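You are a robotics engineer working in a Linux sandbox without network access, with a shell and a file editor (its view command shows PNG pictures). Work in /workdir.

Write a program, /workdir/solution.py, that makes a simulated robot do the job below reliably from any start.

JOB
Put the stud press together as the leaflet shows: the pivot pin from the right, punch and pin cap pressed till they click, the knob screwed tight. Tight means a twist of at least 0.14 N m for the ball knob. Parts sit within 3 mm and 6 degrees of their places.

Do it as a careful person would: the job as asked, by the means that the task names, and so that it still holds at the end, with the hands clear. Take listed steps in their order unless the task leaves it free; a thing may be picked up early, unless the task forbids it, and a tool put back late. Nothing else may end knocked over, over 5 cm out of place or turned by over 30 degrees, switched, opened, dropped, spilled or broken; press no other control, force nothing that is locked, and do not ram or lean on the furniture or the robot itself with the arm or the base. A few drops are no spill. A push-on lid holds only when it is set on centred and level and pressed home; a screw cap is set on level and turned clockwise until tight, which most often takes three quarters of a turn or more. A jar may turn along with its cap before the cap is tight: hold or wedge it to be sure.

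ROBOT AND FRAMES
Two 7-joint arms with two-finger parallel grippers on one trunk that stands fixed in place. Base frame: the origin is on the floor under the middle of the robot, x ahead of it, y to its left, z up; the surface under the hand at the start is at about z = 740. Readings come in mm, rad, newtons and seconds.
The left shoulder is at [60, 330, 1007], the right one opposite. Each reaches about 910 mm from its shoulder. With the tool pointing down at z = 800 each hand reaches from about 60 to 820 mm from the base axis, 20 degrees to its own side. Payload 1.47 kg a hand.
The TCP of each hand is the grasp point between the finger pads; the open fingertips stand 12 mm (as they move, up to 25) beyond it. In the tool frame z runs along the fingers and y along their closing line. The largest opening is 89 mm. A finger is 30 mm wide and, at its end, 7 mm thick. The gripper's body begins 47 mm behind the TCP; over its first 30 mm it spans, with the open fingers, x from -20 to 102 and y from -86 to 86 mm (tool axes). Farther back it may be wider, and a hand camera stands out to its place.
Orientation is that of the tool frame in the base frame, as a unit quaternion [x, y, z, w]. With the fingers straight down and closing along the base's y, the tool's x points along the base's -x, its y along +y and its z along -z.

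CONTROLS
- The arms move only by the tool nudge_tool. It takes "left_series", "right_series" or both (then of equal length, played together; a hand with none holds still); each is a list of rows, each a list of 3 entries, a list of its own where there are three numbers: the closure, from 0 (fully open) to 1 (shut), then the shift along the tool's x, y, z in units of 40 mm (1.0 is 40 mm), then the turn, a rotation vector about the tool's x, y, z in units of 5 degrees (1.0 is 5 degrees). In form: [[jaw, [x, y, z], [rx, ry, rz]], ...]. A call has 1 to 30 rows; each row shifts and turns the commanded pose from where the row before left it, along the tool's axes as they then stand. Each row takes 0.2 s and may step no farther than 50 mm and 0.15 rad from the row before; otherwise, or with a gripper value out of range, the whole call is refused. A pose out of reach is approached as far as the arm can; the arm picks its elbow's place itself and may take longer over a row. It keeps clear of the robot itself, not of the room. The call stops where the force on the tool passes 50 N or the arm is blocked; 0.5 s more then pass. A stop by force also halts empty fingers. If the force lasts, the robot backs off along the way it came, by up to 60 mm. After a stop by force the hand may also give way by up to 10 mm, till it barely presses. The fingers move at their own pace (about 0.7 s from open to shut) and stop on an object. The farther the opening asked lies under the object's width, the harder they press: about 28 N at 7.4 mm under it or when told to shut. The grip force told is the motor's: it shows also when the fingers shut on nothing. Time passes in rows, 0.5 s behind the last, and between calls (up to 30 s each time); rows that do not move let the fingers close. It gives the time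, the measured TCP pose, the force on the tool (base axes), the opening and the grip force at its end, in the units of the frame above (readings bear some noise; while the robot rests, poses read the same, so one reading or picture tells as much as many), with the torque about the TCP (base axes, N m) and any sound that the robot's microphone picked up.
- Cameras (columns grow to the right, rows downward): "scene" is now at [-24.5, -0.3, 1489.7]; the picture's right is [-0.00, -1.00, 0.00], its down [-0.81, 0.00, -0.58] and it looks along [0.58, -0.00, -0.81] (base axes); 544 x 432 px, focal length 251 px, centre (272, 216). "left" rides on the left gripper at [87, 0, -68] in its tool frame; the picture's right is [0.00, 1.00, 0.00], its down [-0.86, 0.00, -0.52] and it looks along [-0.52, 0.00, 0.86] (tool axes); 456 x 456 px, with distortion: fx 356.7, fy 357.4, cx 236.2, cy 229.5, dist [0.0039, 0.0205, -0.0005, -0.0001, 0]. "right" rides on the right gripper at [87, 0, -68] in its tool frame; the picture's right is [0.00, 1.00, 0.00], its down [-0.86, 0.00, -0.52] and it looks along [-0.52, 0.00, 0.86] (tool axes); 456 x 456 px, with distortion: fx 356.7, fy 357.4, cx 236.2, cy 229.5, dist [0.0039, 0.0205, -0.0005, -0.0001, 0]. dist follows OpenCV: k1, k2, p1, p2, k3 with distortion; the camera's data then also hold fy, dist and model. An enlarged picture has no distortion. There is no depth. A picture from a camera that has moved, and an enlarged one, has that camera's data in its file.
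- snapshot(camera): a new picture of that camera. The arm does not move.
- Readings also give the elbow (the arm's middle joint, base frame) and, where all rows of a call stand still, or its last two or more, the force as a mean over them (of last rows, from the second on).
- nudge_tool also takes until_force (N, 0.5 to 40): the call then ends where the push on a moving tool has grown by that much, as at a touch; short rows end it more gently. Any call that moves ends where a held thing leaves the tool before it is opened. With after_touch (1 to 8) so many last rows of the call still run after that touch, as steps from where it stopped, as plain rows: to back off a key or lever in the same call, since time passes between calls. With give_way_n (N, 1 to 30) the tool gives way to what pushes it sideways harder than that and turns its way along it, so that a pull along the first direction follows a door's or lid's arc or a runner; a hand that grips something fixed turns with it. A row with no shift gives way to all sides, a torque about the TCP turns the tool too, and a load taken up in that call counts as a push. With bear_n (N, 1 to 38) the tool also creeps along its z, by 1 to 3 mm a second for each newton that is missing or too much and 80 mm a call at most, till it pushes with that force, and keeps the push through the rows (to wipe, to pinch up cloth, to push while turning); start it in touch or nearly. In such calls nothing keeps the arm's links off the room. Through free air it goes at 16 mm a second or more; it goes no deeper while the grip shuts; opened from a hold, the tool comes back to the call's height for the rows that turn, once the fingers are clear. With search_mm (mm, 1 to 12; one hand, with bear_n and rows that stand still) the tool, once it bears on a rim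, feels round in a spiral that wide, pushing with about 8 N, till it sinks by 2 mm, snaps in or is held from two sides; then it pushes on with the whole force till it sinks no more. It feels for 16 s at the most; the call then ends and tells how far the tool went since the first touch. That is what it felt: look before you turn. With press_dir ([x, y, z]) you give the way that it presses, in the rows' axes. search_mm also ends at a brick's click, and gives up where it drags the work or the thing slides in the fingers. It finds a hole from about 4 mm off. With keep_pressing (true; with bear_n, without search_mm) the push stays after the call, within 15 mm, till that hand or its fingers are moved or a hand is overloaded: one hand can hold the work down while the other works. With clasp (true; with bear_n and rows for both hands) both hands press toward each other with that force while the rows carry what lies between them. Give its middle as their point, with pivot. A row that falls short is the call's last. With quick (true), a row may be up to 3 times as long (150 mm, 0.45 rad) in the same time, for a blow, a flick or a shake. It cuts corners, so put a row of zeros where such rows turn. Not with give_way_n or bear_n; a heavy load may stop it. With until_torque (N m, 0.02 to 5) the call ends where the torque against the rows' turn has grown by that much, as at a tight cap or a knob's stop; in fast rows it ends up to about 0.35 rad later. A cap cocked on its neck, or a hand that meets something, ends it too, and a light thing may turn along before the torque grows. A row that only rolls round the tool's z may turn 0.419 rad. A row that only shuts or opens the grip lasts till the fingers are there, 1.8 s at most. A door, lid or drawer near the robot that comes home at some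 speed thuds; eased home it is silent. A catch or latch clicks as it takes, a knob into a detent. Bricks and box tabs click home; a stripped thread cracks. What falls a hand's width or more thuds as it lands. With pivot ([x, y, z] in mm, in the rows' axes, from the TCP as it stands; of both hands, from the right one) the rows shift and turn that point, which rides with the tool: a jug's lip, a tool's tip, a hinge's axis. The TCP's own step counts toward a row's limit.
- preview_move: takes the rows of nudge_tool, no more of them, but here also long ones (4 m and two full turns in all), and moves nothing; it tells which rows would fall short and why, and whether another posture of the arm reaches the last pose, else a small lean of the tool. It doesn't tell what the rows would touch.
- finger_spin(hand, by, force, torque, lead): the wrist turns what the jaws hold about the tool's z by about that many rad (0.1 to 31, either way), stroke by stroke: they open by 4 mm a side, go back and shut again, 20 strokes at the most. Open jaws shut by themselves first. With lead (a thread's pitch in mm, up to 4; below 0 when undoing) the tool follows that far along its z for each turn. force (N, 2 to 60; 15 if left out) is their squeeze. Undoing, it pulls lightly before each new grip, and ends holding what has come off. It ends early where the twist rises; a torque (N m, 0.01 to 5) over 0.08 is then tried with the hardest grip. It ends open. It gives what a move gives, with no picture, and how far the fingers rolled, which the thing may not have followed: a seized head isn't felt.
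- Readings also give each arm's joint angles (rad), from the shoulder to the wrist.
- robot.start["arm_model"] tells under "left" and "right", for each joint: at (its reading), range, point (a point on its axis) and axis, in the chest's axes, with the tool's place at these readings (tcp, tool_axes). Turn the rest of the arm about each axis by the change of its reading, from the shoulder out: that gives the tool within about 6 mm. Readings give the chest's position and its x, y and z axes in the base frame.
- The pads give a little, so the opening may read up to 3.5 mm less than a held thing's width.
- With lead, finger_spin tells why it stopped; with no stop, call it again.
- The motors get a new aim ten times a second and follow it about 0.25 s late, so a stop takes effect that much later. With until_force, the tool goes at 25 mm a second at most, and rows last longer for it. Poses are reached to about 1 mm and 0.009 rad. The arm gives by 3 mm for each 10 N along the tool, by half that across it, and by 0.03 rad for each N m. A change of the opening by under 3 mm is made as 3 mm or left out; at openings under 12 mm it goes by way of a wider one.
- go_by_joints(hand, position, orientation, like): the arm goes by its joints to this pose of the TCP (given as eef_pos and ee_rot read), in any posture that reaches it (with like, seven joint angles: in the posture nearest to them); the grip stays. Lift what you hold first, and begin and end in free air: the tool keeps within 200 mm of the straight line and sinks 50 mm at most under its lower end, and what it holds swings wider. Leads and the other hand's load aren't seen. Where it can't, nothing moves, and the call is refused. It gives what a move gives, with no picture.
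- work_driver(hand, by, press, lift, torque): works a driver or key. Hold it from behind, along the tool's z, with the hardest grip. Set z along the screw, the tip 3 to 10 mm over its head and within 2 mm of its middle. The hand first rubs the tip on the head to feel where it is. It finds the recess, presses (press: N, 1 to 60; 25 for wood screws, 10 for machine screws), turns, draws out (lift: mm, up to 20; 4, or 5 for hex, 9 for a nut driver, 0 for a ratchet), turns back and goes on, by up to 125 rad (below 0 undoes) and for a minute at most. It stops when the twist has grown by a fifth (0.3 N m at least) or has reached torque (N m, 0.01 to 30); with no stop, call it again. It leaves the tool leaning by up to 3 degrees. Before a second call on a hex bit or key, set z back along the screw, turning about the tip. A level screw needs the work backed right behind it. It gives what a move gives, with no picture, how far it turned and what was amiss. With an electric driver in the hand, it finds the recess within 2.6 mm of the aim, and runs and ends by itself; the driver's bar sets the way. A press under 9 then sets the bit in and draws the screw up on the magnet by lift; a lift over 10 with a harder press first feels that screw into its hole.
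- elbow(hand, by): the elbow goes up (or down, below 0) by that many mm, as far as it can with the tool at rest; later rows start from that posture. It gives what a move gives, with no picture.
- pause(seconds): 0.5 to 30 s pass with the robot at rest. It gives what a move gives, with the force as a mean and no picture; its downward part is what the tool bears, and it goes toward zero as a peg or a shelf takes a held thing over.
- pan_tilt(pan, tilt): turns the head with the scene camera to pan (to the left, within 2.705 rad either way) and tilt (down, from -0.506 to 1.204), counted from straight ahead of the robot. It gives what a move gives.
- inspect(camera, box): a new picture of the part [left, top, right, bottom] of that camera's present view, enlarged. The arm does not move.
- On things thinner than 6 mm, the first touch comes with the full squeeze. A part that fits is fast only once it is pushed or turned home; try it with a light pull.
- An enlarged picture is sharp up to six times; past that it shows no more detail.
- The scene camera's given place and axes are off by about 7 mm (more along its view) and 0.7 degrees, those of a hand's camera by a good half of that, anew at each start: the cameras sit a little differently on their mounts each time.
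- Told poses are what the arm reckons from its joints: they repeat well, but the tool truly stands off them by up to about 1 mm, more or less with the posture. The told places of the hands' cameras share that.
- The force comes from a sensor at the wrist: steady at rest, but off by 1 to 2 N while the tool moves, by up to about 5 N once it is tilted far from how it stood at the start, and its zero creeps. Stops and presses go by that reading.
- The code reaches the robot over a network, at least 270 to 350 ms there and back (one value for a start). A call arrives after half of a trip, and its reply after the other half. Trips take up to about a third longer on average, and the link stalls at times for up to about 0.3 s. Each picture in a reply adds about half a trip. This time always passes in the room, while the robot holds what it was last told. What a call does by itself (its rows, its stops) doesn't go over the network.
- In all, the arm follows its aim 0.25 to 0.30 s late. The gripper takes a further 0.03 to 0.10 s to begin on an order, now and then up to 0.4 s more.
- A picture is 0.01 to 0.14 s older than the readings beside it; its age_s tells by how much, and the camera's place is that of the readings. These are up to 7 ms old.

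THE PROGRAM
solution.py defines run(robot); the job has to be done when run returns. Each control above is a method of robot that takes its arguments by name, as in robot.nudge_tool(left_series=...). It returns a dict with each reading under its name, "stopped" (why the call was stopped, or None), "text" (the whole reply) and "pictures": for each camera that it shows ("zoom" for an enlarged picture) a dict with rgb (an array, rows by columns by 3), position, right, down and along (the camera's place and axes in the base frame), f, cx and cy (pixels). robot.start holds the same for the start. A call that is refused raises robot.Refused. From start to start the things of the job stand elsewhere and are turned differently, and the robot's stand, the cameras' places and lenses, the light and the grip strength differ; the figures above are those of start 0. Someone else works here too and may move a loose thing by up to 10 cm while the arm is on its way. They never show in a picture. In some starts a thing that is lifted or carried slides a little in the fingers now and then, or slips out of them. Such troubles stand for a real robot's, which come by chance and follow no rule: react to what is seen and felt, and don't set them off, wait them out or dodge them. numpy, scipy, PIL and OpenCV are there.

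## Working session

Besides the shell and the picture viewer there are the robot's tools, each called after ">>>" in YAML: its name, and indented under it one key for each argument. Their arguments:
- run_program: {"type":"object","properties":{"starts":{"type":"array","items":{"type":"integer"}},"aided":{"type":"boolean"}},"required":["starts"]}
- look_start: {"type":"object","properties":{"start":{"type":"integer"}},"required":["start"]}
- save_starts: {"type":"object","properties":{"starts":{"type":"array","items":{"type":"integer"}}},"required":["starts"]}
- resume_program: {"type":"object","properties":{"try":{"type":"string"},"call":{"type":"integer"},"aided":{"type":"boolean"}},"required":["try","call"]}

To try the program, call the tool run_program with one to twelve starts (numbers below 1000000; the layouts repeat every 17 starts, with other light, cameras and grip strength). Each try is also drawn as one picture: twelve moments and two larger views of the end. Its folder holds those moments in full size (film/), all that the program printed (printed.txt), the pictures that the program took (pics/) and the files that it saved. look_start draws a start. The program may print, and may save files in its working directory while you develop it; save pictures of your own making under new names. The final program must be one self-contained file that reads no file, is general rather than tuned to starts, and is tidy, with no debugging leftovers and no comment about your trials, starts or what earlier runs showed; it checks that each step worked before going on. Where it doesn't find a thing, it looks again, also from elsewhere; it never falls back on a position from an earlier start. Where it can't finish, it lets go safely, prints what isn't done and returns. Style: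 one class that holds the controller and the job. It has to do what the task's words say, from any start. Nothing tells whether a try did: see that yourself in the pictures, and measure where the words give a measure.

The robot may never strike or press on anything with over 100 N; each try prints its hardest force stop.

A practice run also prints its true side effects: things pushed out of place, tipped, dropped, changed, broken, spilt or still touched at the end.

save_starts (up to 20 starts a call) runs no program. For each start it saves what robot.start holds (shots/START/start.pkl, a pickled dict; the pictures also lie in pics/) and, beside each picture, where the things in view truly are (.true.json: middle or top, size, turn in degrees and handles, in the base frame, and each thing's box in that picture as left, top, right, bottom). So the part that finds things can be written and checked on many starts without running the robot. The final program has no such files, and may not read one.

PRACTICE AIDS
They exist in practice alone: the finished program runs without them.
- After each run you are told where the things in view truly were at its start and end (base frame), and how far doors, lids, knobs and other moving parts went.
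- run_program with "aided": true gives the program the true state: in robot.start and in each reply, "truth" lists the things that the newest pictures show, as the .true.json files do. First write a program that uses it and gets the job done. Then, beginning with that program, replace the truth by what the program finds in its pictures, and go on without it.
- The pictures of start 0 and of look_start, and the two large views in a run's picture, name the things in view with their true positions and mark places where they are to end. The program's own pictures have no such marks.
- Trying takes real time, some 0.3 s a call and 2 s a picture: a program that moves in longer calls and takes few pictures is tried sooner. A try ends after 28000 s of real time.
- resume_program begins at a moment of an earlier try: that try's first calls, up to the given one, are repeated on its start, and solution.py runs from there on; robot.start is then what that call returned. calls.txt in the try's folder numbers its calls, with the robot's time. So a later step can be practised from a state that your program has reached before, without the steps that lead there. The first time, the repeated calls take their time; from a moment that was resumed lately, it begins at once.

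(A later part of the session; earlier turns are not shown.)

```bash
cd /workdir && cat src/a_geom.py
```

```text
"""Assembles the stud press from its leaflet with two arms.

Lengths are in mm.  Everything is planned in the station frame: its origin lies on the board's
top, where the ram's axis meets it at the start, x points from the lever's knob to the fork, y to the left, z up.
A part's own z axis is the way in which it is pushed home.
"""
import collections
import itertools
from types import SimpleNamespace

import cv2
import numpy as np
from numpy.linalg import inv, norm
from scipy.optimize import least_squares
from scipy.spatial import ConvexHull
from scipy.spatial.transform import Rotation


# ---------------------------------------------------------------- geometry

def pose(at=(0, 0, 0), turn=(0, 0, 0)):
    """A 4x4 pose from a position and a rotation vector in degrees, or a stack of such poses."""
    out = np.zeros(np.broadcast_shapes(np.shape(at), np.shape(turn))[:-1] + (4, 4))
    out[..., :3, :3] = Rotation.from_rotvec(np.radians(turn)).as_matrix()
    out[..., :3, 3], out[..., 3, 3] = at, 1
    return out


def carry(frame, points):
    """Points moved by one pose, or by each pose of a stack."""
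    return points @ np.swapaxes(frame[..., :3, :3], -1, -2) + (
        frame[:3, 3] if frame.ndim == 2 else frame[:, None, :3, 3])


def unit(vector):
    return np.asarray(vector, float) / np.maximum(norm(vector, axis=-1, keepdims=True), 1e-9)


def angle(a, b):
    """The angle between two directions, in degrees."""
    return np.degrees(np.arccos(np.clip(unit(a) @ unit(b), -1, 1)))


def realigned(old, new):
    """A round part's new pose, spun about its axis so that it differs least from the old one."""
    turn = unit(np.cross(old[:3, 2], new[:3, 2])) * angle(old[:3, 2], new[:3, 2])
    return pose(new[:3, 3], turn) @ pose(-old[:3, 3]) @ old


def box(x, y, z, frame=np.eye(4), fillet=0.0):
    ends = np.array([x, y, z], float)
    return 'box', frame @ pose(ends.mean(1)), np.r_[abs(ends[:, 1] - ends[:, 0]) / 2, fillet]


def lathe(profile, frame=np.eye(4)):
    """A body of revolution about z; its profile lists (z, radius) with z rising on the outside."""
    return 'lathe', frame, np.array(profile, float)


def hull(corners):
    """The convex body with these corners."""
    return 'hull', np.eye(4), ConvexHull(corners)


def moved(things, frame):
    return [(kind, frame @ at, data) for kind, at, data in things]


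def solids(shapes, frame=np.eye(4)):
    """Shapes as boxes and cylinders: (kind, pose, half sizes)."""
    out = []
    for kind, at, data in shapes:
        if kind == 'hull':
            kind, at, data = box(*zip(data.min_bound, data.max_bound), at)
        if kind == 'box':
            out.append((kind, frame @ at, data[:3]))
            continue
        for (z0, r0), (z1, r1) in zip(data, data[1:]):
            if z1 > z0 and min(r0, r1) > 0:
                middle = frame @ at
                middle[:3, 3] += middle[:3, 2] * (z0 + z1) / 2
                out.append(('cylinder', middle, np.array([min(r0, r1)] * 2 + [(z1 - z0) / 2])))
    return out


def distance(points, things, far=80.0):
    """The signed distance of each point from the nearest solid, up to far."""
    flat = points.reshape(-1, 3).astype(np.float32)
    out = np.full(len(flat), far, np.float32)
    low, high = flat.min(0) - far, flat.max(0) + far
    for kind, at, half in things:
        reach = abs(at[:3, :3]) @ half
        if (at[:3, 3] + reach < low).any() or (at[:3, 3] - reach > high).any():
            continue
        at = at.astype(np.float32)
        x, y, z = abs(at[:3, :3].T @ flat.T - (at[:3, 3] @ at[:3, :3])[:, None])
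        if kind == 'ball':
            np.minimum(out, np.sqrt(x * x + y * y + z * z) - float(half[0]), out=out)
            continue
        if kind == 'cylinder':
            x = np.sqrt(x * x + y * y)
            y = np.full_like(x, -far)
        x, y, z = x - float(half[0]), y - float(half[1]), z - float(half[2])
        outside = np.sqrt(np.maximum(x, 0) ** 2 + np.maximum(y, 0) ** 2 + np.maximum(z, 0) ** 2)
        np.minimum(out, outside + np.minimum(np.maximum(np.maximum(x, y), z), 0), out=out)
    return out.reshape(points.shape[:-1])


def skin(things, step):
    """Points on the surfaces of solids, about step apart."""
    out = []
    for kind, at, half in things:
        axes = [np.linspace(-h, h, int(2 * h / step) + 2) for h in half]
        if kind == 'box':
            grid = np.stack(np.meshgrid(*axes), -1).reshape(-1, 3)
            grid = grid[np.isclose(abs(grid), half).any(1)]
        else:
            round_ = np.linspace(0, 2 * np.pi, max(8, int(6.3 * half[0] / step)), endpoint=False)
            grid = np.array([[half[0] * np.cos(a), half[0] * np.sin(a), z] for a in round_ for z in axes[2]])
        out.append(carry(at, grid))
    return np.vstack(out)


def cover(points, eye, things, shrink=0.3):
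    """The share of the way from each point to the eye at which it leaves the last solid; 0 if it is free."""
    out = np.zeros(len(points))
    for kind, at, half in things:
        start = (points - at[:3, 3]) @ at[:3, :3]
        ray = (eye - at[:3, 3]) @ at[:3, :3] - start + 1e-7
        size = half - np.minimum(shrink, half / 2)
        low, high = (-size - start) / ray, (size - start) / ray
        near, far = np.minimum(low, high), np.maximum(low, high)
        if kind != 'box':
            n = 2 if kind == 'cylinder' else 3
            a, b = (ray[:, :n] ** 2).sum(1), (start[:, :n] * ray[:, :n]).sum(1)
            root = np.sqrt(np.maximum(b * b - a * ((start[:, :n] ** 2).sum(1) - size[0] ** 2), 0))
            near[:, :n], far[:, :n] = ((-b - root) / a)[:, None], ((-b + root) / a)[:, None]
        far = np.minimum(far.min(1), 1)
        out = np.maximum(out, far * (near.max(1) < far))
    return out


def outline(shapes, eye, step):
    """Points and tangents of the edges and silhouettes that the shapes show to the eye."""
    points, tangents = [np.zeros((0, 3))], [np.zeros((0, 3))]

    def line(at, a, b):
        count = int(norm(b - a) / step + 0.7)
        share = (np.arange(count)[:, None] + 0.5) / max(count, 1)
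        points.append(carry(at, a + share * (b - a)))
        tangents.append(np.tile(at[:3, :3] @ unit(b - a), (count, 1)))

    for kind, at, data in shapes:
        local = (eye - at[:3, 3]) @ at[:3, :3]
        if kind == 'hull':
            for (face, corner), beside in np.ndenumerate(data.neighbors):
                planes = data.equations[[face, beside]]
                if face < beside and angle(*planes[:, :3]) > 1 and (planes @ np.r_[local, 1]).max() > 0:
                    line(at, *data.points[np.delete(data.simplices[face], corner)])
            continue
        if kind == 'box':
            core, fillet = data[:3] - data[3], data[3]
            for axis, one, two in itertools.product(range(3), (-1, 1), (-1, 1)):
                sign, along = np.roll([0, one, two], axis), np.eye(3)[axis]
                facing = (sign * local > data[:3]).sum()
                if facing:
                    out = unit(sign if facing == 2 else np.cross(along, local - sign * core))
                    middle = sign * core + out * np.sign(out @ sign) * fillet
                    line(at, middle - along * core, middle + along * core)
            continue
        slopes = unit(np.diff(data, axis=0))
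        for i, (z, r) in enumerate(data):
            faces = slopes[max(i - 1, 0):i + 1]
            turn = np.linspace(0, 2 * np.pi, int(6.3 * r / step), endpoint=False)
            out = np.c_[np.cos(turn), np.sin(turn), 0 * turn]
            rim = out * r + [0, 0, z]
            front = [((out * dz - [0, 0, dr]) * (local - rim)).sum(1) > 0 for dz, dr in faces]
            smooth = len(faces) == 2 and faces[0] @ faces[1] > 0.9
            seen = front[0] ^ front[-1] if smooth else front[0] | front[-1]
            points.append(carry(at, rim[seen]))
            tangents.append(np.c_[-out[:, 1], out[:, 0], 0 * turn][seen] @ at[:3, :3].T)
        for (z0, r0), (z1, r1) in zip(data, data[1:]):
            if z1 - z0 > 2:
                cosine = (r0 + (r1 - r0) / (z1 - z0) * (local[2] - z0)) / max(norm(local[:2]), 1e-6)
                for side in (-1, 1) if abs(cosine) < 1 else ():
                    turn = np.arctan2(local[1], local[0]) + side * np.arccos(cosine)
                    out = np.array([np.cos(turn), np.sin(turn), 0])
                    line(at, out * r0 + [0, 0, z0], out * r1 + [0, 0, z1])
    points, tangents = np.vstack(points), np.vstack(tangents)
    seen = cover(points, eye, solids(shapes), 1.2) == 0
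    return points[seen], tangents[seen]


def fingertip(width):
    """How far the fingertips stand beyond the TCP at this opening."""
    return np.sqrt(55 ** 2 - (width / 2 - 9) ** 2) - 30.3


def gripper(width):
    """The two pads, and the rest of the hand, in the tool frame."""
    tip, half = fingertip(width), width / 2
    pads, rest = [], [
        box((-21, 25), (-52, 52), (-85, -46)), box((-38, 38), (-52, 52), (-165, -85)),
        box((-54, -28), (-21, 21), (-118, -80)), box((70, 109), (-13, 13), (-100, -60)),
        box((38, 88), (-6, 6), (-128, -85))]
    knuckle = 51 + 0.39 * width
    for s in (-1, 1):
        pads.append(box((-15.5, 15.5), (s * half, s * (half + 6.5)), (tip - 39, tip)))
        rest += [box((-8, 8), (s * (half + 6.5), s * (half + 13)), (tip - 39, tip - 7)),
                 box((-14, 14), (s * half, s * (half + 19)), (-48, tip - 39)),
                 box((-7, 7), (s * (half + 19), s * knuckle), (-50 - 0.35 * width, tip - 54))]
    return pads, rest


def pointing(at, along, camera):
    """A tool pose from the fingers' direction and the side on which the camera is to ride."""
    out, across = pose(at), unit(np.cross(along, camera))
    out[:3, :3] = np.c_[np.cross(across, unit(along)), across, unit(along)]
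    return out


def grasp(tilt, x, z, along=0.0):
    """A part's pose in the tool frame: the point along its axis lies at x, z between the pads."""
    return pose((x, 0, z), (0, tilt, 0)) @ pose((0, 0, -along))


# ---------------------------------------------------------------- pictures

def picture(camera, data, arms=()):
    """A view: one picture with its camera's data, the arms as they stood, and room for derived maps."""
    told = pose(data['position'])
    told[:3, :3] = Rotation.from_matrix(np.c_[data['right'], data['down'], data['along']]).as_matrix()
    rgb = cv2.GaussianBlur(np.array(data['rgb'], np.float32), (0, 0), 0.8) + 2
    return SimpleNamespace(
        camera=camera, arms=arms, told=told, rgb=rgb, image=np.sqrt(rgb * (120 / np.median(rgb))) * 16, maps={},
        f=float(data['f']), centre=np.array([data['cx'], data['cy']], np.float32) - 0.5, size=np.array(rgb.shape[1::-1]))


def project(view, points):
    return points[..., :2] / np.maximum(points[..., 2:], 1) * view.f + view.centre


def inside(view, pixels, margin=0):
    return ((pixels > margin) & (pixels < view.size - 1 - margin)).all(-1)


def sample(view, values, pixels):
    """A map's values at some pixels; the map's border stands for all that lies outside."""
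    x, y = (np.clip(pixels[..., i] + 0.5, 0, view.size[i] - 1).astype(np.int32) for i in (0, 1))
    return values.reshape((-1,) + values.shape[2:]).take(y * view.size[0] + x, axis=0)


def edge_map(view, blur):
    """The edges' directions as doubled angles, spread over about blur pixels."""
    blur = 1.5 ** round(np.log(np.clip(blur, 0.7, 25)) / np.log(1.5))
    if 'edges' not in view.maps:
        x, y = (cv2.Sobel(view.image, -1, i, 1 - i, scale=1 / 8) for i in (1, 0))
        xx, yy, xy = (x * x).sum(2), (y * y).sum(2), (x * y).sum(2)
        view.maps['edges'] = np.dstack([yy - xx, -2 * xy]) / (cv2.dilate(xx + yy, np.ones((3, 3))) + 25)[..., None]
    if blur not in view.maps:
        near, wide = (cv2.GaussianBlur(view.maps['edges'], (0, 0), blur * k) for k in (1, 3))
        spread = (near - 0.6 * wide) * 1.3 * np.hypot(1, blur)
        spread /= np.maximum(norm(spread, axis=2, keepdims=True), 1)
        spread[[0, -1]] = spread[:, [0, -1]] = 0
        view.maps[blur] = spread.astype(np.float32)
    return view.maps[blur]


def tint_map(view, colour, white):
    """How much each pixel looks like a colour, from 0 to 1."""
    key = colour, *white
    if key not in view.maps:
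        r, g, b = np.log(view.rgb / white).transpose(2, 0, 1)
        sign = {'red': r - g - 0.55, 'green': np.minimum(g - r - 0.12, g - b + 0.1),
                'yellow': np.minimum(g - b - 0.68, g - r + 0.6), 'white': np.minimum(b + 0.7, b - r + 0.65),
                'black': np.minimum(-0.45 - g, 0.25 - abs(r - g)),
                'steel': np.minimum(0.27 - abs(r - g - 0.07), g - b + 0.15)}[colour]
        view.maps[key] = cv2.GaussianBlur(np.clip(sign * 5 + 0.5, 0, 1), (0, 0), 1.5)
    return view.maps[key]


def nearest_edges(view, pixels, normals, reach):
    """How far along its normal each pixel lies from an edge, and how clear that edge is."""
    steps = np.arange(-reach - 1, reach + 1.1, 0.5)
    profile = 0
    for aside in (-2, 0, 2):
        at = pixels[:, None] + normals[:, None] * steps[:, None] + normals[:, None, ::-1] * [aside, -aside]
        profile += cv2.remap(view.image, at.astype(np.float32), None, cv2.INTER_CUBIC,
                             borderMode=cv2.BORDER_REPLICATE) / 3
    slope = norm(profile[:, 2:] - profile[:, :-2], axis=2)
    before, here, after, steps = slope[:, :-2], slope[:, 1:-1], slope[:, 2:], steps[2:-2]
    peaks = (here >= before) * (here > after) * np.minimum(here, 12)
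    best = np.arange(len(pixels)), (peaks * np.exp(-1.4 * (steps / reach) ** 2)).argmax(1)
    bend = np.minimum(before - 2 * here + after, -1e-6)
    return steps[best[1]] + np.clip(0.25 * (before - after)[best] / bend[best], -0.5, 0.5), peaks[best] / 12


# ---------------------------------------------------------------- the press and its parts

UP, DOWN = np.array([0.0, 0.0, 1.0]), (180, 0, 0)
SIDE = {'left': 1, 'right': -1}
TABLE, PLINTH, HOLDER = -9.0, 21.0, 41.2
PIVOT, LEVER_ARM, CHEEK = np.array([37.8, 0.0, 204.9]), 165.0, 14.6
WOOD = np.array([1.2, 1.0, 0.62])
CAMERA = pose((87, 0, -68), (0, -31.16, 0)) @ pose(turn=(0, 0, 90))

FRAME = [
    lathe([(36.7, 17.9), (52.1, 17.9), (52.1, 5.8)]),
    lathe([(121.8, 0), (121.8, 17.9), (158.5, 17.9), (158.5, 10.8)]),
    box((21.7, 55.7), (6.1, CHEEK), (157.5, 217.4), fillet=1.2),
    box((21.7, 55.7), (-CHEEK, -6.1), (157.5, 217.4), fillet=1.2),
    lathe([(CHEEK, 4.1), (CHEEK, 0)], pose(PIVOT, (90, 0, 0))),
    lathe([(CHEEK, 4.1), (CHEEK, 0)], pose(PIVOT, (-90, 0, 0)))]
BOARD = [box((-45, 115), (-211, -179), (0, HOLDER), fillet=0.5),
         box((-135, 144.7), (-244.4, 244.4), (TABLE, 0), fillet=1.8)]
CASTING = [
    box((-105, 125), (-55.2, 55.2), (0, PLINTH), fillet=4.5), box((-28, 110), (-37, 37), (PLINTH, 36.7)),
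    box((14, 62), (-14, 14), (123, 157)), box((55, 88), (-14, 14), (100, 146)),
    box((62, 103), (-14, 14), (36, 112)), box((52, 62), (-14, 14), (36, 46)),
    box((29.7, 55.7), (-6.1, 6.1), (157, 194.2)), box((48.7, 55.7), (-6.1, 6.1), (194.2, 210))]
RING = [lathe([(0, 18.5), (4.3, 18.5), (4.3, 13.3)], pose((77.8, 122.6, 0)))]
LEAFLET = [box((0, 1), (-210, 210), (0, 297), pose((-96, 0, 0), (0, 26.8, 0))), box((-50, 97), (-210, 210), (0, 80)),
           box((0, 80), (-210, 210), (80, 180))]
BENCH = [box((-260, 700), (-1500, 1500), (-100, TABLE))]
NEIGHBOURS = [
    box((-185, 285), (-522, -268), (TABLE, 32)), box((-170, 270), (-505, -290), (TABLE, 62)),
    box((-90, 125), (282, 478), (TABLE, 36)), box((20, 200), (-800, -560), (TABLE, 90)),
    box((230, 700), (-1200, -520), (TABLE, 280))]

SHAPES = {
    'die': [lathe([(-12, 0), (-12, 11.3), (-11.3, 12), (0, 12), (0, 6), (10.5, 6), (12, 4.6), (12, 0)])],
    'spring': [lathe([(-26, 11), (-26, 13), (0, 13), (0, 11)])],
    'ram': [lathe([(-10, 0), (-10, 13), (-9, 14), (0, 14), (0, 9.5), (84.5, 9.5), (86, 8), (86, 4.4)])],
    'punch': [lathe([(-14, 0), (-10.8, 8.9), (0, 8.9), (0, 4), (10, 4), (11, 3), (11, 0)])],
    'lever': [hull([(x, y, s * z) for x, z in ((-9.9, 1.5), (-8.9, 4.6), (-6, 10), (LEVER_ARM - 10, 10))
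                    for y in (-6, 6) for s in (-1, 1)]),
              lathe([(-22, 0), (-22, 3), (-21, 4), (-10, 4), (-10, 10.3), (-8.3, 12), (10, 12), (10, 0)],
                    pose((LEVER_ARM, 0, 0))),
              lathe([(6, 4.2), (6, 0)], pose(turn=(90, 0, 0))), lathe([(6, 4.2), (6, 0)], pose(turn=(-90, 0, 0)))],
    'pin': [lathe([(-13.3, 0), (-13.3, 9), (-12.3, 10), (0, 10), (0, 4), (30, 4), (30, 3), (40, 3), (40, 0)])],
    'cap': [lathe([(-15, 0), (-15, 7), (-13, 9), (0, 9), (0, 3.5)])],
    'knob': [lathe([(-22 - 17 * np.cos(a), 17 * np.sin(a)) for a in np.radians(range(0, 141, 20))]
                   + [(0, 11), (0, 4)])]}
COILS = [lathe([(z + dz, r) for z in np.linspace(-25, -1, 6) for dz, r in ((-0.9, 11.5), (0, 13), (0.9, 11.5))])]
SOCKETS = {'die': pose((-20, -195, HOLDER), DOWN), 'punch': pose((35, -195, HOLDER), DOWN),
           'pin': pose((90, -195, HOLDER), DOWN)}
GOALS = {
    'die': pose((0, 0, 52.1), DOWN), 'spring': pose((0, 0, 158.5), DOWN), 'ram': pose((0, 0, 184.5), DOWN),
    'punch': pose((0, 0, 98.5)), 'lever': pose(PIVOT, (0, 180, 0)),
    'pin': pose(PIVOT - [0, CHEEK, 0], (-90, 0, 0)), 'cap': pose(PIVOT + [0, CHEEK, 0], (90, 0, 0)),
    'knob': pose(PIVOT + [-LEVER_ARM, 0, 10], DOWN)}
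HOVER = {'die': 17, 'spring': 10, 'ram': 92, 'punch': -3.5, 'lever': 30, 'pin': 46, 'cap': 16, 'knob': 18}
WATCHED = {'die': [(0, 0, 8), (0, 0, -3)], 'spring': [(0, 0, -2), (0, 0, -13)], 'ram': [(0, 0, 15), (0, 0, 80)],
           'punch': [(0, 0, 6)], 'lever': [(25, 0, -10), (60, 0, 0)], 'pin': [(0, 0, -3)], 'cap': [(0, 0, -3)],
           'knob': [(0, 0, -3), (0, 0, -12)]}
SPARE = 12       # how much wider than a part the fingers open on their way to it
ARM_MARGIN = 30  # the room that the robot demands between its arms
PARKED = np.array([1.5, -1.3, -0.65, 2.0, -0.8, 2.2, -2.35])  # either arm's joints, with its elbow out
TWIST = 0.2      # N m with which the knob is tightened
# Grips as (the part's pose in the tool frame, its width there), the preferred ones first.  A part can be
# fitted from a grip on its head; a grip on its stem serves to pass it to the other hand the right way round.
HEAD_GRIPS = {
    'die': [(grasp(-70, -20.2, 16), 24), (grasp(-80, -18.7, 15), 24), (grasp(-90, -17, 15), 24), (grasp(0, 0, 26.5), 24),
            (grasp(-60, -17, 20), 24), (grasp(60, 17, 20), 24), (grasp(90, 17, 16), 24)],
    'spring': [(grasp(0, x, 32), 26) for x in (0, -8, 8)]
              + [(grasp(tilt * s, 18 * s, z), 26) for tilt, z in ((90, 16), (70, 21)) for s in (-1, 1)],
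    'ram': [(grasp(0, 0, 25.5), 28)],
    'punch': [(grasp(90, 18, 17.5), 17.6), (grasp(0, 0, 26.5), 17.6), (grasp(-90, -18, 17.5), 17.6)]
             + [(grasp(65 * s, 16 * s, 21), 17.6) for s in (-1, 1)],
    'lever': [(pose((-s * x, 0, 17), (0, 0, 90 - 90 * s)), 12) for x in (75, 105, 130) for s in (-1, 1)]
             + [(pose((-x, 0, 20), (90 * s, 0, 0)), 20) for x in (90, 120) for s in (-1, 1)],
    'pin': [(grasp(0, 0, 26.5), 20)] + [(grasp(tilt * s, 17.5 * s, 17.5), 20) for tilt in (80, 90) for s in (-1, 1)],
    'cap': [(grasp(0, x, z), 18) for x in (0, -9, 9, -12, 12) for z in (31.5, 27)]
           + [(grasp(90 * s, 17.5 * s, 18.5), 18) for s in (-1, 1)],
    'knob': [(grasp(0, x, 13, -22), 34) for x in (0, -8, 8)]}
STEM_GRIPS = {
    'die': [(grasp(180, 0, 26.5), 12)],
    'ram': [(grasp(180, 0, 0, 86), 19)]
           + [(grasp(tilt * s, 0, z, along), 19) for tilt, z, along in ((87, 16, 36), (87, 16, 55), (135, 8, 68)) for s in (-1, 1)],
    'punch': [(grasp(180, 0, 26.5), 8)],
    'pin': [(grasp(180, 0, 0, 40), 8)],
    'cap': [(grasp(180, x, 18.5), 18) for x in (0, -9, 9)],
    'knob': [(grasp(-tilt, x, 16, -22), 34) for tilt in (40, 50) for x in (0, -6)]}

# What the eye goes by: shapes, colour, points that have this colour, and the tilts at which a thing rests.
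LOOKS = {
    'press': (FRAME + BOARD + CASTING[:1] + RING, 'green', [(0, 0, 140), (20, 0, 36), (40, 10, 180)], [0]),
    'frame': (FRAME + CASTING[:1], 'green', [(0, 0, 140), (20, 0, 36), (40, 10, 180)], [0]),
    'leaflet': (LEAFLET[:1], 'white', [(-78, y, 10) for y in (-200, -100, 0, 100, 200)], [0]),
    'lever': (SHAPES['lever'], 'red', [(x, 0, 0) for x in (10, 60, 110, 150)], [180, 90, -90]),
    'knob': (SHAPES['knob'], 'black', [(0, 0, -22)], [180, 107]),
    'cap': (SHAPES['cap'], 'yellow', [(6, 0, -8), (-3, 5, -8), (-3, -5, -8)], [180, 0, 90]),
    'ram': (SHAPES['ram'], 'steel', [(0, 0, z) for z in (0, 25, 50, 77)], [0, 93, 65, 45, 180]),
    'spring': (COILS, 'steel', [(0, 0, -13)], [180, 90]),
    'die': (SHAPES['die'], 'yellow', [(0, 0, -6), (0, 0, 6)], [0, 90, 120]),
    'punch': (SHAPES['punch'], 'black', [(0, 0, -6), (0, 0, 3)], [90, 115]),
    'pin': (SHAPES['pin'], 'steel', [(0, 0, -6), (0, 0, 20)], [0, 100])}
MIDDLES = {name: np.mean(look[2], 0) for name, look in LOOKS.items()}
ROUND = [name for name in SHAPES if name != 'lever']
```

```bash
cd /workdir && cat src/b_arm.py
```

```text
Plan = collections.namedtuple('Plan', 'cost path posture')


class StudPress:
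    """The controller of the two arms and the assembly job."""

    def __init__(self, robot):
        self.robot = robot
        self.read = dict(robot.start)
        self.hands = ('left', 'right')
        self.rng = np.random.default_rng(1)
        self.jaw = dict.fromkeys(self.hands, 0.0)
        self.aim = {}       # the commanded tool poses in the base frame, where they are known
        self.plain = {camera: picture(camera, data) for camera, data in robot.start['pictures'].items()}
        self.station = dict.fromkeys(self.plain, pose((0, 0, 749)))  # as each arm or camera reckons it
        self.mount = dict.fromkeys(self.plain, np.eye(4))            # each camera's offset from its told place
        self.white = {}     # what each camera makes of neutral grey
        self.sightings = {camera: [] for camera in self.mount}
        self.parts = {}     # the poses of the parts that no hand holds
        self.held = {}      # hand: (part, its pose in the tool frame)
        self.frame = np.eye(4)  # the pose of the press, which stands loose on its board
        self.goals = dict(GOALS)
        self.leaflet = []
        self.views = []     # pictures in which the loose parts still lie as they do now
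        self.templates = {}
        self.latest = 'left'  # the hand that travelled last
        self.clicks = 0
        self.ready = False  # whether the press has been found and measured
        self.done = []

    # ------------------------------------------------------------ readings

    def call(self, control, **arguments):
        reply = getattr(self.robot, control)(**arguments)
        self.read.update(reply)
        self.clicks += 'snap' in reply['text'] or 'click' in reply['text']
        return reply

    def other(self, hand):
        return 'left' if hand == 'right' else 'right'

    def joints(self, hand):
        return np.array(self.read[hand + '_joint angles'], float)

    def width(self, hand):
        return float(self.read[hand + '_grip_width'])

    def force(self, hand):
        return np.array(self.read[hand + '_ft_force']) @ self.station[hand][:3, :3]

    def tool(self, hand):
        told = np.eye(4)
        told[:3, :3] = Rotation.from_quat(self.read[hand + '_ee_rot']).as_matrix()
        told[:3, 3] = self.read[hand + '_eef_pos']
        return inv(self.station[hand]) @ told

    # ------------------------------------------------------------ kinematics

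    def forward(self, hand, postures):
        """The tool's pose, and a point and the axis of each joint, for each posture."""
        model = self.robot.start['arm_model'][hand]
        chest = np.eye(4)
        chest[:3, :3], chest[:3, 3] = np.transpose(self.robot.start['chest axes']), self.robot.start['chest position']
        link = np.tile(inv(self.station[hand]) @ chest, (len(postures), 1, 1))
        points, axes = [], []
        for turn, point, axis in zip((postures - model['at']).T, np.array(model['point']), unit(model['axis'])):
            points.append(link[:, :3, :3] @ point + link[:, :3, 3])
            axes.append(link[:, :3, :3] @ axis)
            cross, turn = np.cross(np.eye(3), axis), turn[:, None, None]
            joint = np.tile(np.eye(4), (len(postures), 1, 1))
            joint[:, :3, :3] += np.sin(turn) * cross + (1 - np.cos(turn)) * (cross @ cross)
            joint[:, :3, 3] = point - joint[:, :3, :3] @ point
            link = link @ joint
        tool = np.eye(4)
        tool[:3, :3], tool[:3, 3] = np.transpose(model['tool_axes']), model['tcp']
        return link @ tool, np.stack(points, 1), np.stack(axes, 1)

    def limits(self, hand):
        """Joint ranges that leave room for short straight moves and keep the arm off itself."""
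        low, high = np.transpose(self.robot.start['arm_model'][hand]['range'])
        return low + [0.3, 0.3, 0.3, 0.4, 0.3, 0.35, 0.3], high - [0.3, 0.3, 0.3, 0.3, 0.3, 0.55, 0.3]

    def inverse(self, hand, targets, postures, rounds=30):
        """Postures near the given ones for these tool poses, and how freely each moves (0: missed)."""
        low, high = self.limits(hand)
        for _ in range(rounds):
            tools, points, axes = self.forward(hand, postures)
            turn = Rotation.from_matrix(targets[..., :3, :3] @ tools[:, :3, :3].transpose(0, 2, 1)).as_rotvec()
            error = np.c_[(targets[..., :3, 3] - tools[:, :3, 3]) / 300, turn]
            jacobian = np.concatenate([np.cross(axes, tools[:, None, :3, 3] - points) / 300, axes], 2)
            square = jacobian.transpose(0, 2, 1) @ jacobian
            step = (jacobian @ np.linalg.solve(square + 1e-3 * np.eye(6), error[..., None]))[..., 0]
            step *= np.minimum(1, 0.6 / np.maximum(abs(step).max(1, keepdims=True), 1e-9))
            postures = np.clip(postures + step, low, high)
        return postures, np.sqrt(abs(np.linalg.eigvalsh(square)[:, 0])) * (norm(error, axis=1) < 4e-3)

    # ------------------------------------------------------------ clearances

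    def links(self, hand, postures):
        """Balls that cover the arm from the shoulder to the flange, and the tool's pose."""
        tools, points, axes = self.forward(hand, postures)
        shoulder, upper, elbow, wrist, flange = (points[:, i] for i in (1, 2, 3, 5, 6))
        forearm = axes[:, 4] * ((wrist - elbow) * axes[:, 4]).sum(1, keepdims=True)
        back = tools[:, :3, 2]
        balls = [shoulder + (upper - shoulder) * s for s in (0.55, 0.8, 1)] + [elbow]
        balls += [wrist - forearm * s for s in (0.9, 0.75, 0.6, 0.45, 0.3, 0.15, 0)]
        balls += [wrist + axes[:, 5] * 30, wrist - axes[:, 5] * 30, flange - back * 90, flange - back * 45]
        return np.stack(balls, 1), np.array([70.0] * 4 + [55] * 7 + [50, 50, 52, 46]), tools

    def body(self, hand, posture=None, margin=0):
        """An arm with its hand, as solids: as it stands, or in the given posture."""
        balls, radii, tools = self.links(hand, (self.joints(hand) if posture is None else posture)[None])
        tool = self.tool(hand) if posture is None else tools[0]
        out = [('ball', pose(at), np.full(3, radius + margin)) for at, radius in zip(balls[0], radii)]
        return out + solids(sum(gripper(self.width(hand)), []), tool)

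    def holder(self, name):
        return next((hand for hand in self.held if self.held[hand][0] == name), None)

    def place(self, name):
        """A part's pose, wherever it is."""
        hand = self.holder(name)
        return self.tool(hand) @ self.held[hand][1] if hand else self.parts[name]

    def put(self, name, at):
        """Notes a part's pose, wherever it is."""
        hand = self.holder(name)
        if hand:
            self.held[hand] = name, inv(self.tool(hand)) @ at
        else:
            self.parts[name] = at

    def fixtures(self, without=()):
        """The press, the board and the parts on them, as solids."""
        out = solids(FRAME + CASTING, self.frame) + solids(BOARD + RING)
        for name, at in self.parts.items():
            if name not in without:
                out += solids(SHAPES[name], at)
        return out

    def room(self, hand, without=(), alone=False, margin=ARM_MARGIN):
        """All that this hand has to keep off."""
        trunk = [lathe([(700, 70), (1010, 70)], pose((60, SIDE[hand] * 330, 0))),
                 lathe([(700, 80 + margin), (1080 + margin, 80 + margin)], pose((60, -SIDE[hand] * 330, 0)))]
        trunk += [lathe([(700, 50), (1550, 50)], pose((-40, 0, 0))), box((-200, 150), (-450, 450), (600, 760))]
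        out = self.fixtures(without) + solids(BENCH + NEIGHBOURS + self.leaflet) + solids(trunk, inv(self.station[hand]))
        if len(self.parts) + len(self.held) < len(SHAPES):
            out += solids([box((-250, 300), (-300, 320), (TABLE, 100))])
        if not alone:
            out += self.body(self.other(hand), margin=margin)
            name = self.held.get(self.other(hand), [None])[0]
            if name and name not in without:
                out += solids(SHAPES[name], self.place(name))
        return out

    def hand_gap(self, tools, width, things, step=9):
        """The hand's clearance at each tool pose; all but the pads count as 3 mm bigger."""
        pads, rest = gripper(width)
        pads, rest = skin(solids(pads), step * 0.7), np.vstack([skin(solids(rest[:5]), step * 2.2),
                                                               skin(solids(rest[5:]), step * 1.3)])
        return np.minimum(distance(carry(tools, pads), things, 40).min(1),
                          distance(carry(tools, rest), things, 43).min(1) - 3)

    def arm_gap(self, hand, postures, things):
        balls, radii, _ = self.links(hand, postures)
        return (distance(balls, things, 130) - radii).min(1)

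    def travel_gap(self, hand, postures, things):
        """The least clearance of the arm, the hand and its load in each posture."""
        tools = self.forward(hand, postures)[0]
        gap = np.minimum(self.arm_gap(hand, postures, things), self.hand_gap(tools, self.width(hand), things, 15))
        if hand in self.held:
            name, grip = self.held[hand]
            gap = np.minimum(gap, distance(carry(tools, skin(solids(SHAPES[name], grip), 10)), things, 40).min(1))
        return gap

    # ------------------------------------------------------------ planning

    def postures(self, hand, paths, things, seeds=20):
        """For each path of tool poses the best posture at its start and a cost (inf: none will do)."""
        paths = np.array(paths)
        now = self.joints(hand)
        low, high = self.limits(hand)
        starts = np.array([0.6, -0.1, -0.3, 1.9, 0, 1.2, 0]) + self.rng.uniform(-1, 1, (seeds, 7)) * [
            1.4, 0.8, 1.3, 0.4, 2.4, 0.8, 2.6]
        starts[0] = now
        which = np.repeat(np.arange(len(paths)), seeds)
        found, cost, first = np.tile(starts, (len(paths), 1)), np.zeros(len(which)), None
        for k in range(paths.shape[1]):
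            before = found
            found, ease = self.inverse(hand, paths[which, k], before, 10 if k else 30)
            gap = self.arm_gap(hand, found, things)
            spare = np.minimum(found - low, high - found)
            cost += (np.maximum(0.35 - spare, 0).sum(1) * 3 + np.maximum(0.22 - ease, 0) * 12
                     + np.maximum(40 - gap, 0) / 30) / paths.shape[1]
            if k == 0:
                first = found
                across = self.forward(hand, found)[1][:, 5, 1] * -SIDE[hand]
                cost += norm(found - now, axis=1) * 0.12 + np.maximum(abs(found[:, 2]) - 1.4, 0) + np.maximum(across, 0) / 200
            good = (ease > 0.07) & (gap > 8) & ((abs(found - before).max(1) < 0.8) | (k == 0))
            found, cost, first, which = found[good], cost[good], first[good], which[good]
            if not len(which):
                break
        best = [(np.inf, None)] * len(paths)
        for i in np.argsort(-cost):
            best[which[i]] = cost[i], first[i]
        return best

    def route(self, hand, goal, margin):
        """Postures that lead to the goal posture through free air, joined by straight joint moves."""
        things, start = self.room(hand, margin=margin), self.joints(hand)
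        ends = np.array([start, goal])
        end_gaps, end_tools = self.travel_gap(hand, ends, things), self.forward(hand, ends)[0]

        def advance(a, b):
            """The last free posture on the way from a to b."""
            way = np.linspace(a, b, int(norm(b - a) / 0.05) + 3)
            need = np.minimum(22, (end_gaps - 1.5 + 25 * norm(way[:, None] - ends, axis=2)).min(1))
            for k in range(1, len(way), 12):
                tight = np.flatnonzero(self.travel_gap(hand, way[k:k + 12], things) < need[k:k + 12])
                if len(tight):
                    return way[max(k + tight[0] - 3, 0)]
            return b

        def grow(tree, toward):
            branch = min(tree, key=lambda branch: norm((branch[-1] - toward) * [2, 2, 1.5, 1.5, 1, 1, 0.5]))
            reached = advance(branch[-1], toward)
            if reached is toward or norm(reached - branch[-1]) > 0.1:
                tree.append(branch + [reached])
            return reached is toward

        if advance(start, goal) is goal:
            return [goal]
        trees = [[[start]], [[goal]]]
        shifts = [(UP * up - tool[:3, 2] * back, tool) for up, back in ((0, 90), (70, 0), (120, 120), (160, 0), (260, 0))
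                  for tool in end_tools]
        for k in range(900):
            tree = trees[k % 2]
            if k < len(shifts):
                toward = self.inverse(hand, pose(shifts[k][0]) @ shifts[k][1], ends[k % 2][None], 12)[0][0]
            else:
                near = tree[self.rng.integers(len(tree))][-1] if k % 3 else start + (goal - start) * self.rng.random()
                toward = np.clip(near + self.rng.normal(0, 0.55, 7), *self.limits(hand))
            size = len(tree)
            grow(tree, toward)
            if len(tree) > size and grow(trees[1 - k % 2], tree[-1][-1]):
                rest, way = trees[0][-1] + trees[1][-1][-2::-1], [start]
                while len(rest) > 1:
                    skip = next((i for i in range(len(rest) - 1, 1, -1) if advance(rest[0], rest[i]) is rest[i]), 1)
                    rest = rest[skip:]
                    way.append(rest[0])
                return way[1:]
        raise RuntimeError(f'no free way for the {hand} arm')

    # ------------------------------------------------------------ moving

    def swing(self, hand, posture, target=None, splits=3):
        """One straight joint move; a long or refused one is halved.  Tells whether the robot made it."""
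        start = self.joints(hand)
        if abs(posture - start).max() < 1.5:
            told = self.station[hand] @ (self.forward(hand, posture[None])[0][0] if target is None else target)
            try:
                reply = self.call('go_by_joints', hand=hand, position=told[:3, 3].tolist(), like=posture.tolist(),
                                  orientation=Rotation.from_matrix(told[:3, :3]).as_quat().tolist())
            except self.robot.Refused:
                splits -= 1
            else:
                self.aim[hand] = None if reply['stopped'] else told
                self.check_hold(hand)
                if reply['stopped']:
                    raise RuntimeError(f"the {hand} arm was stopped: {reply['stopped']}")
                return True
        return (splits > 0 and self.swing(hand, (start + posture) / 2, None, splits)
                and self.swing(hand, posture, target, splits))

    def travel(self, hand, target, posture=None):
        """Takes the tool through free air to a pose; where the robot refuses, by a wider way."""
        self.latest = hand
        for margin in ARM_MARGIN + np.array([0, 25, 50]):
            if posture is None:
                posture = self.postures(hand, [[target]], self.room(hand, margin=margin), 60)[0][1]
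            if posture is None:
                break
            way = self.route(hand, posture, margin)
            if all(self.swing(hand, via) for via in way[:-1]) and self.swing(hand, posture, target):
                return
        raise RuntimeError(f"the {hand} arm can't get to its place")

    def nudge(self, hand, rows, **options):
        reply = self.call('nudge_tool', **{hand + '_series': rows}, **options)
        if reply['stopped'] or 'bear_n' in options or 'give_way_n' in options:
            self.aim[hand] = None
        self.check_hold(hand)
        return reply

    def slide(self, hand, target, step=20, **options):
        """Moves the tool straight to a pose; tells whether it got there unstopped."""
        start = self.tool(hand) if self.aim.get(hand) is None else inv(self.station[hand]) @ self.aim[hand]
        move = inv(start) @ target
        turn = Rotation.from_matrix(move[:3, :3]).as_rotvec(degrees=True)
        count = int(max(norm(move[:3, 3]) / step, norm(turn) / 5)) + 1
        rows = [[self.jaw[hand], (move[:3, 3] @ pose(turn=turn * i / count)[:3, :3] / count / 40).tolist(),
                 (turn / count / 5).tolist()] for i in range(count)]
        self.aim[hand] = self.station[hand] @ target
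        return not any(self.nudge(hand, rows[i:i + 30], **options)['stopped'] for i in range(0, count, 30))

    def stay(self, hand, count=1, **options):
        """Rows that don't move."""
        return self.nudge(hand, [[self.jaw[hand], [0, 0, 0], [0, 0, 0]]] * count, **options)

    def check_hold(self, hand):
        if hand in self.held and self.width(hand) < 3:
            raise RuntimeError(f'the {self.held.pop(hand)[0]} slipped out')

    def open_to(self, hand, width):
        self.jaw[hand] = float(np.clip(1 - width / 89, 0, 1))
        return self.stay(hand)

    def park(self, hand):
        """Takes an arm out of the other one's way and out of the head's view."""
        if abs(self.joints(hand) - PARKED).max() > 0.2:
            self.travel(hand, self.forward(hand, PARKED[None])[0][0], PARKED)

    def clear(self):
        """Parks both hands, the one that came last first."""
        for hand in self.latest, self.other(self.latest):
            self.park(hand)
```

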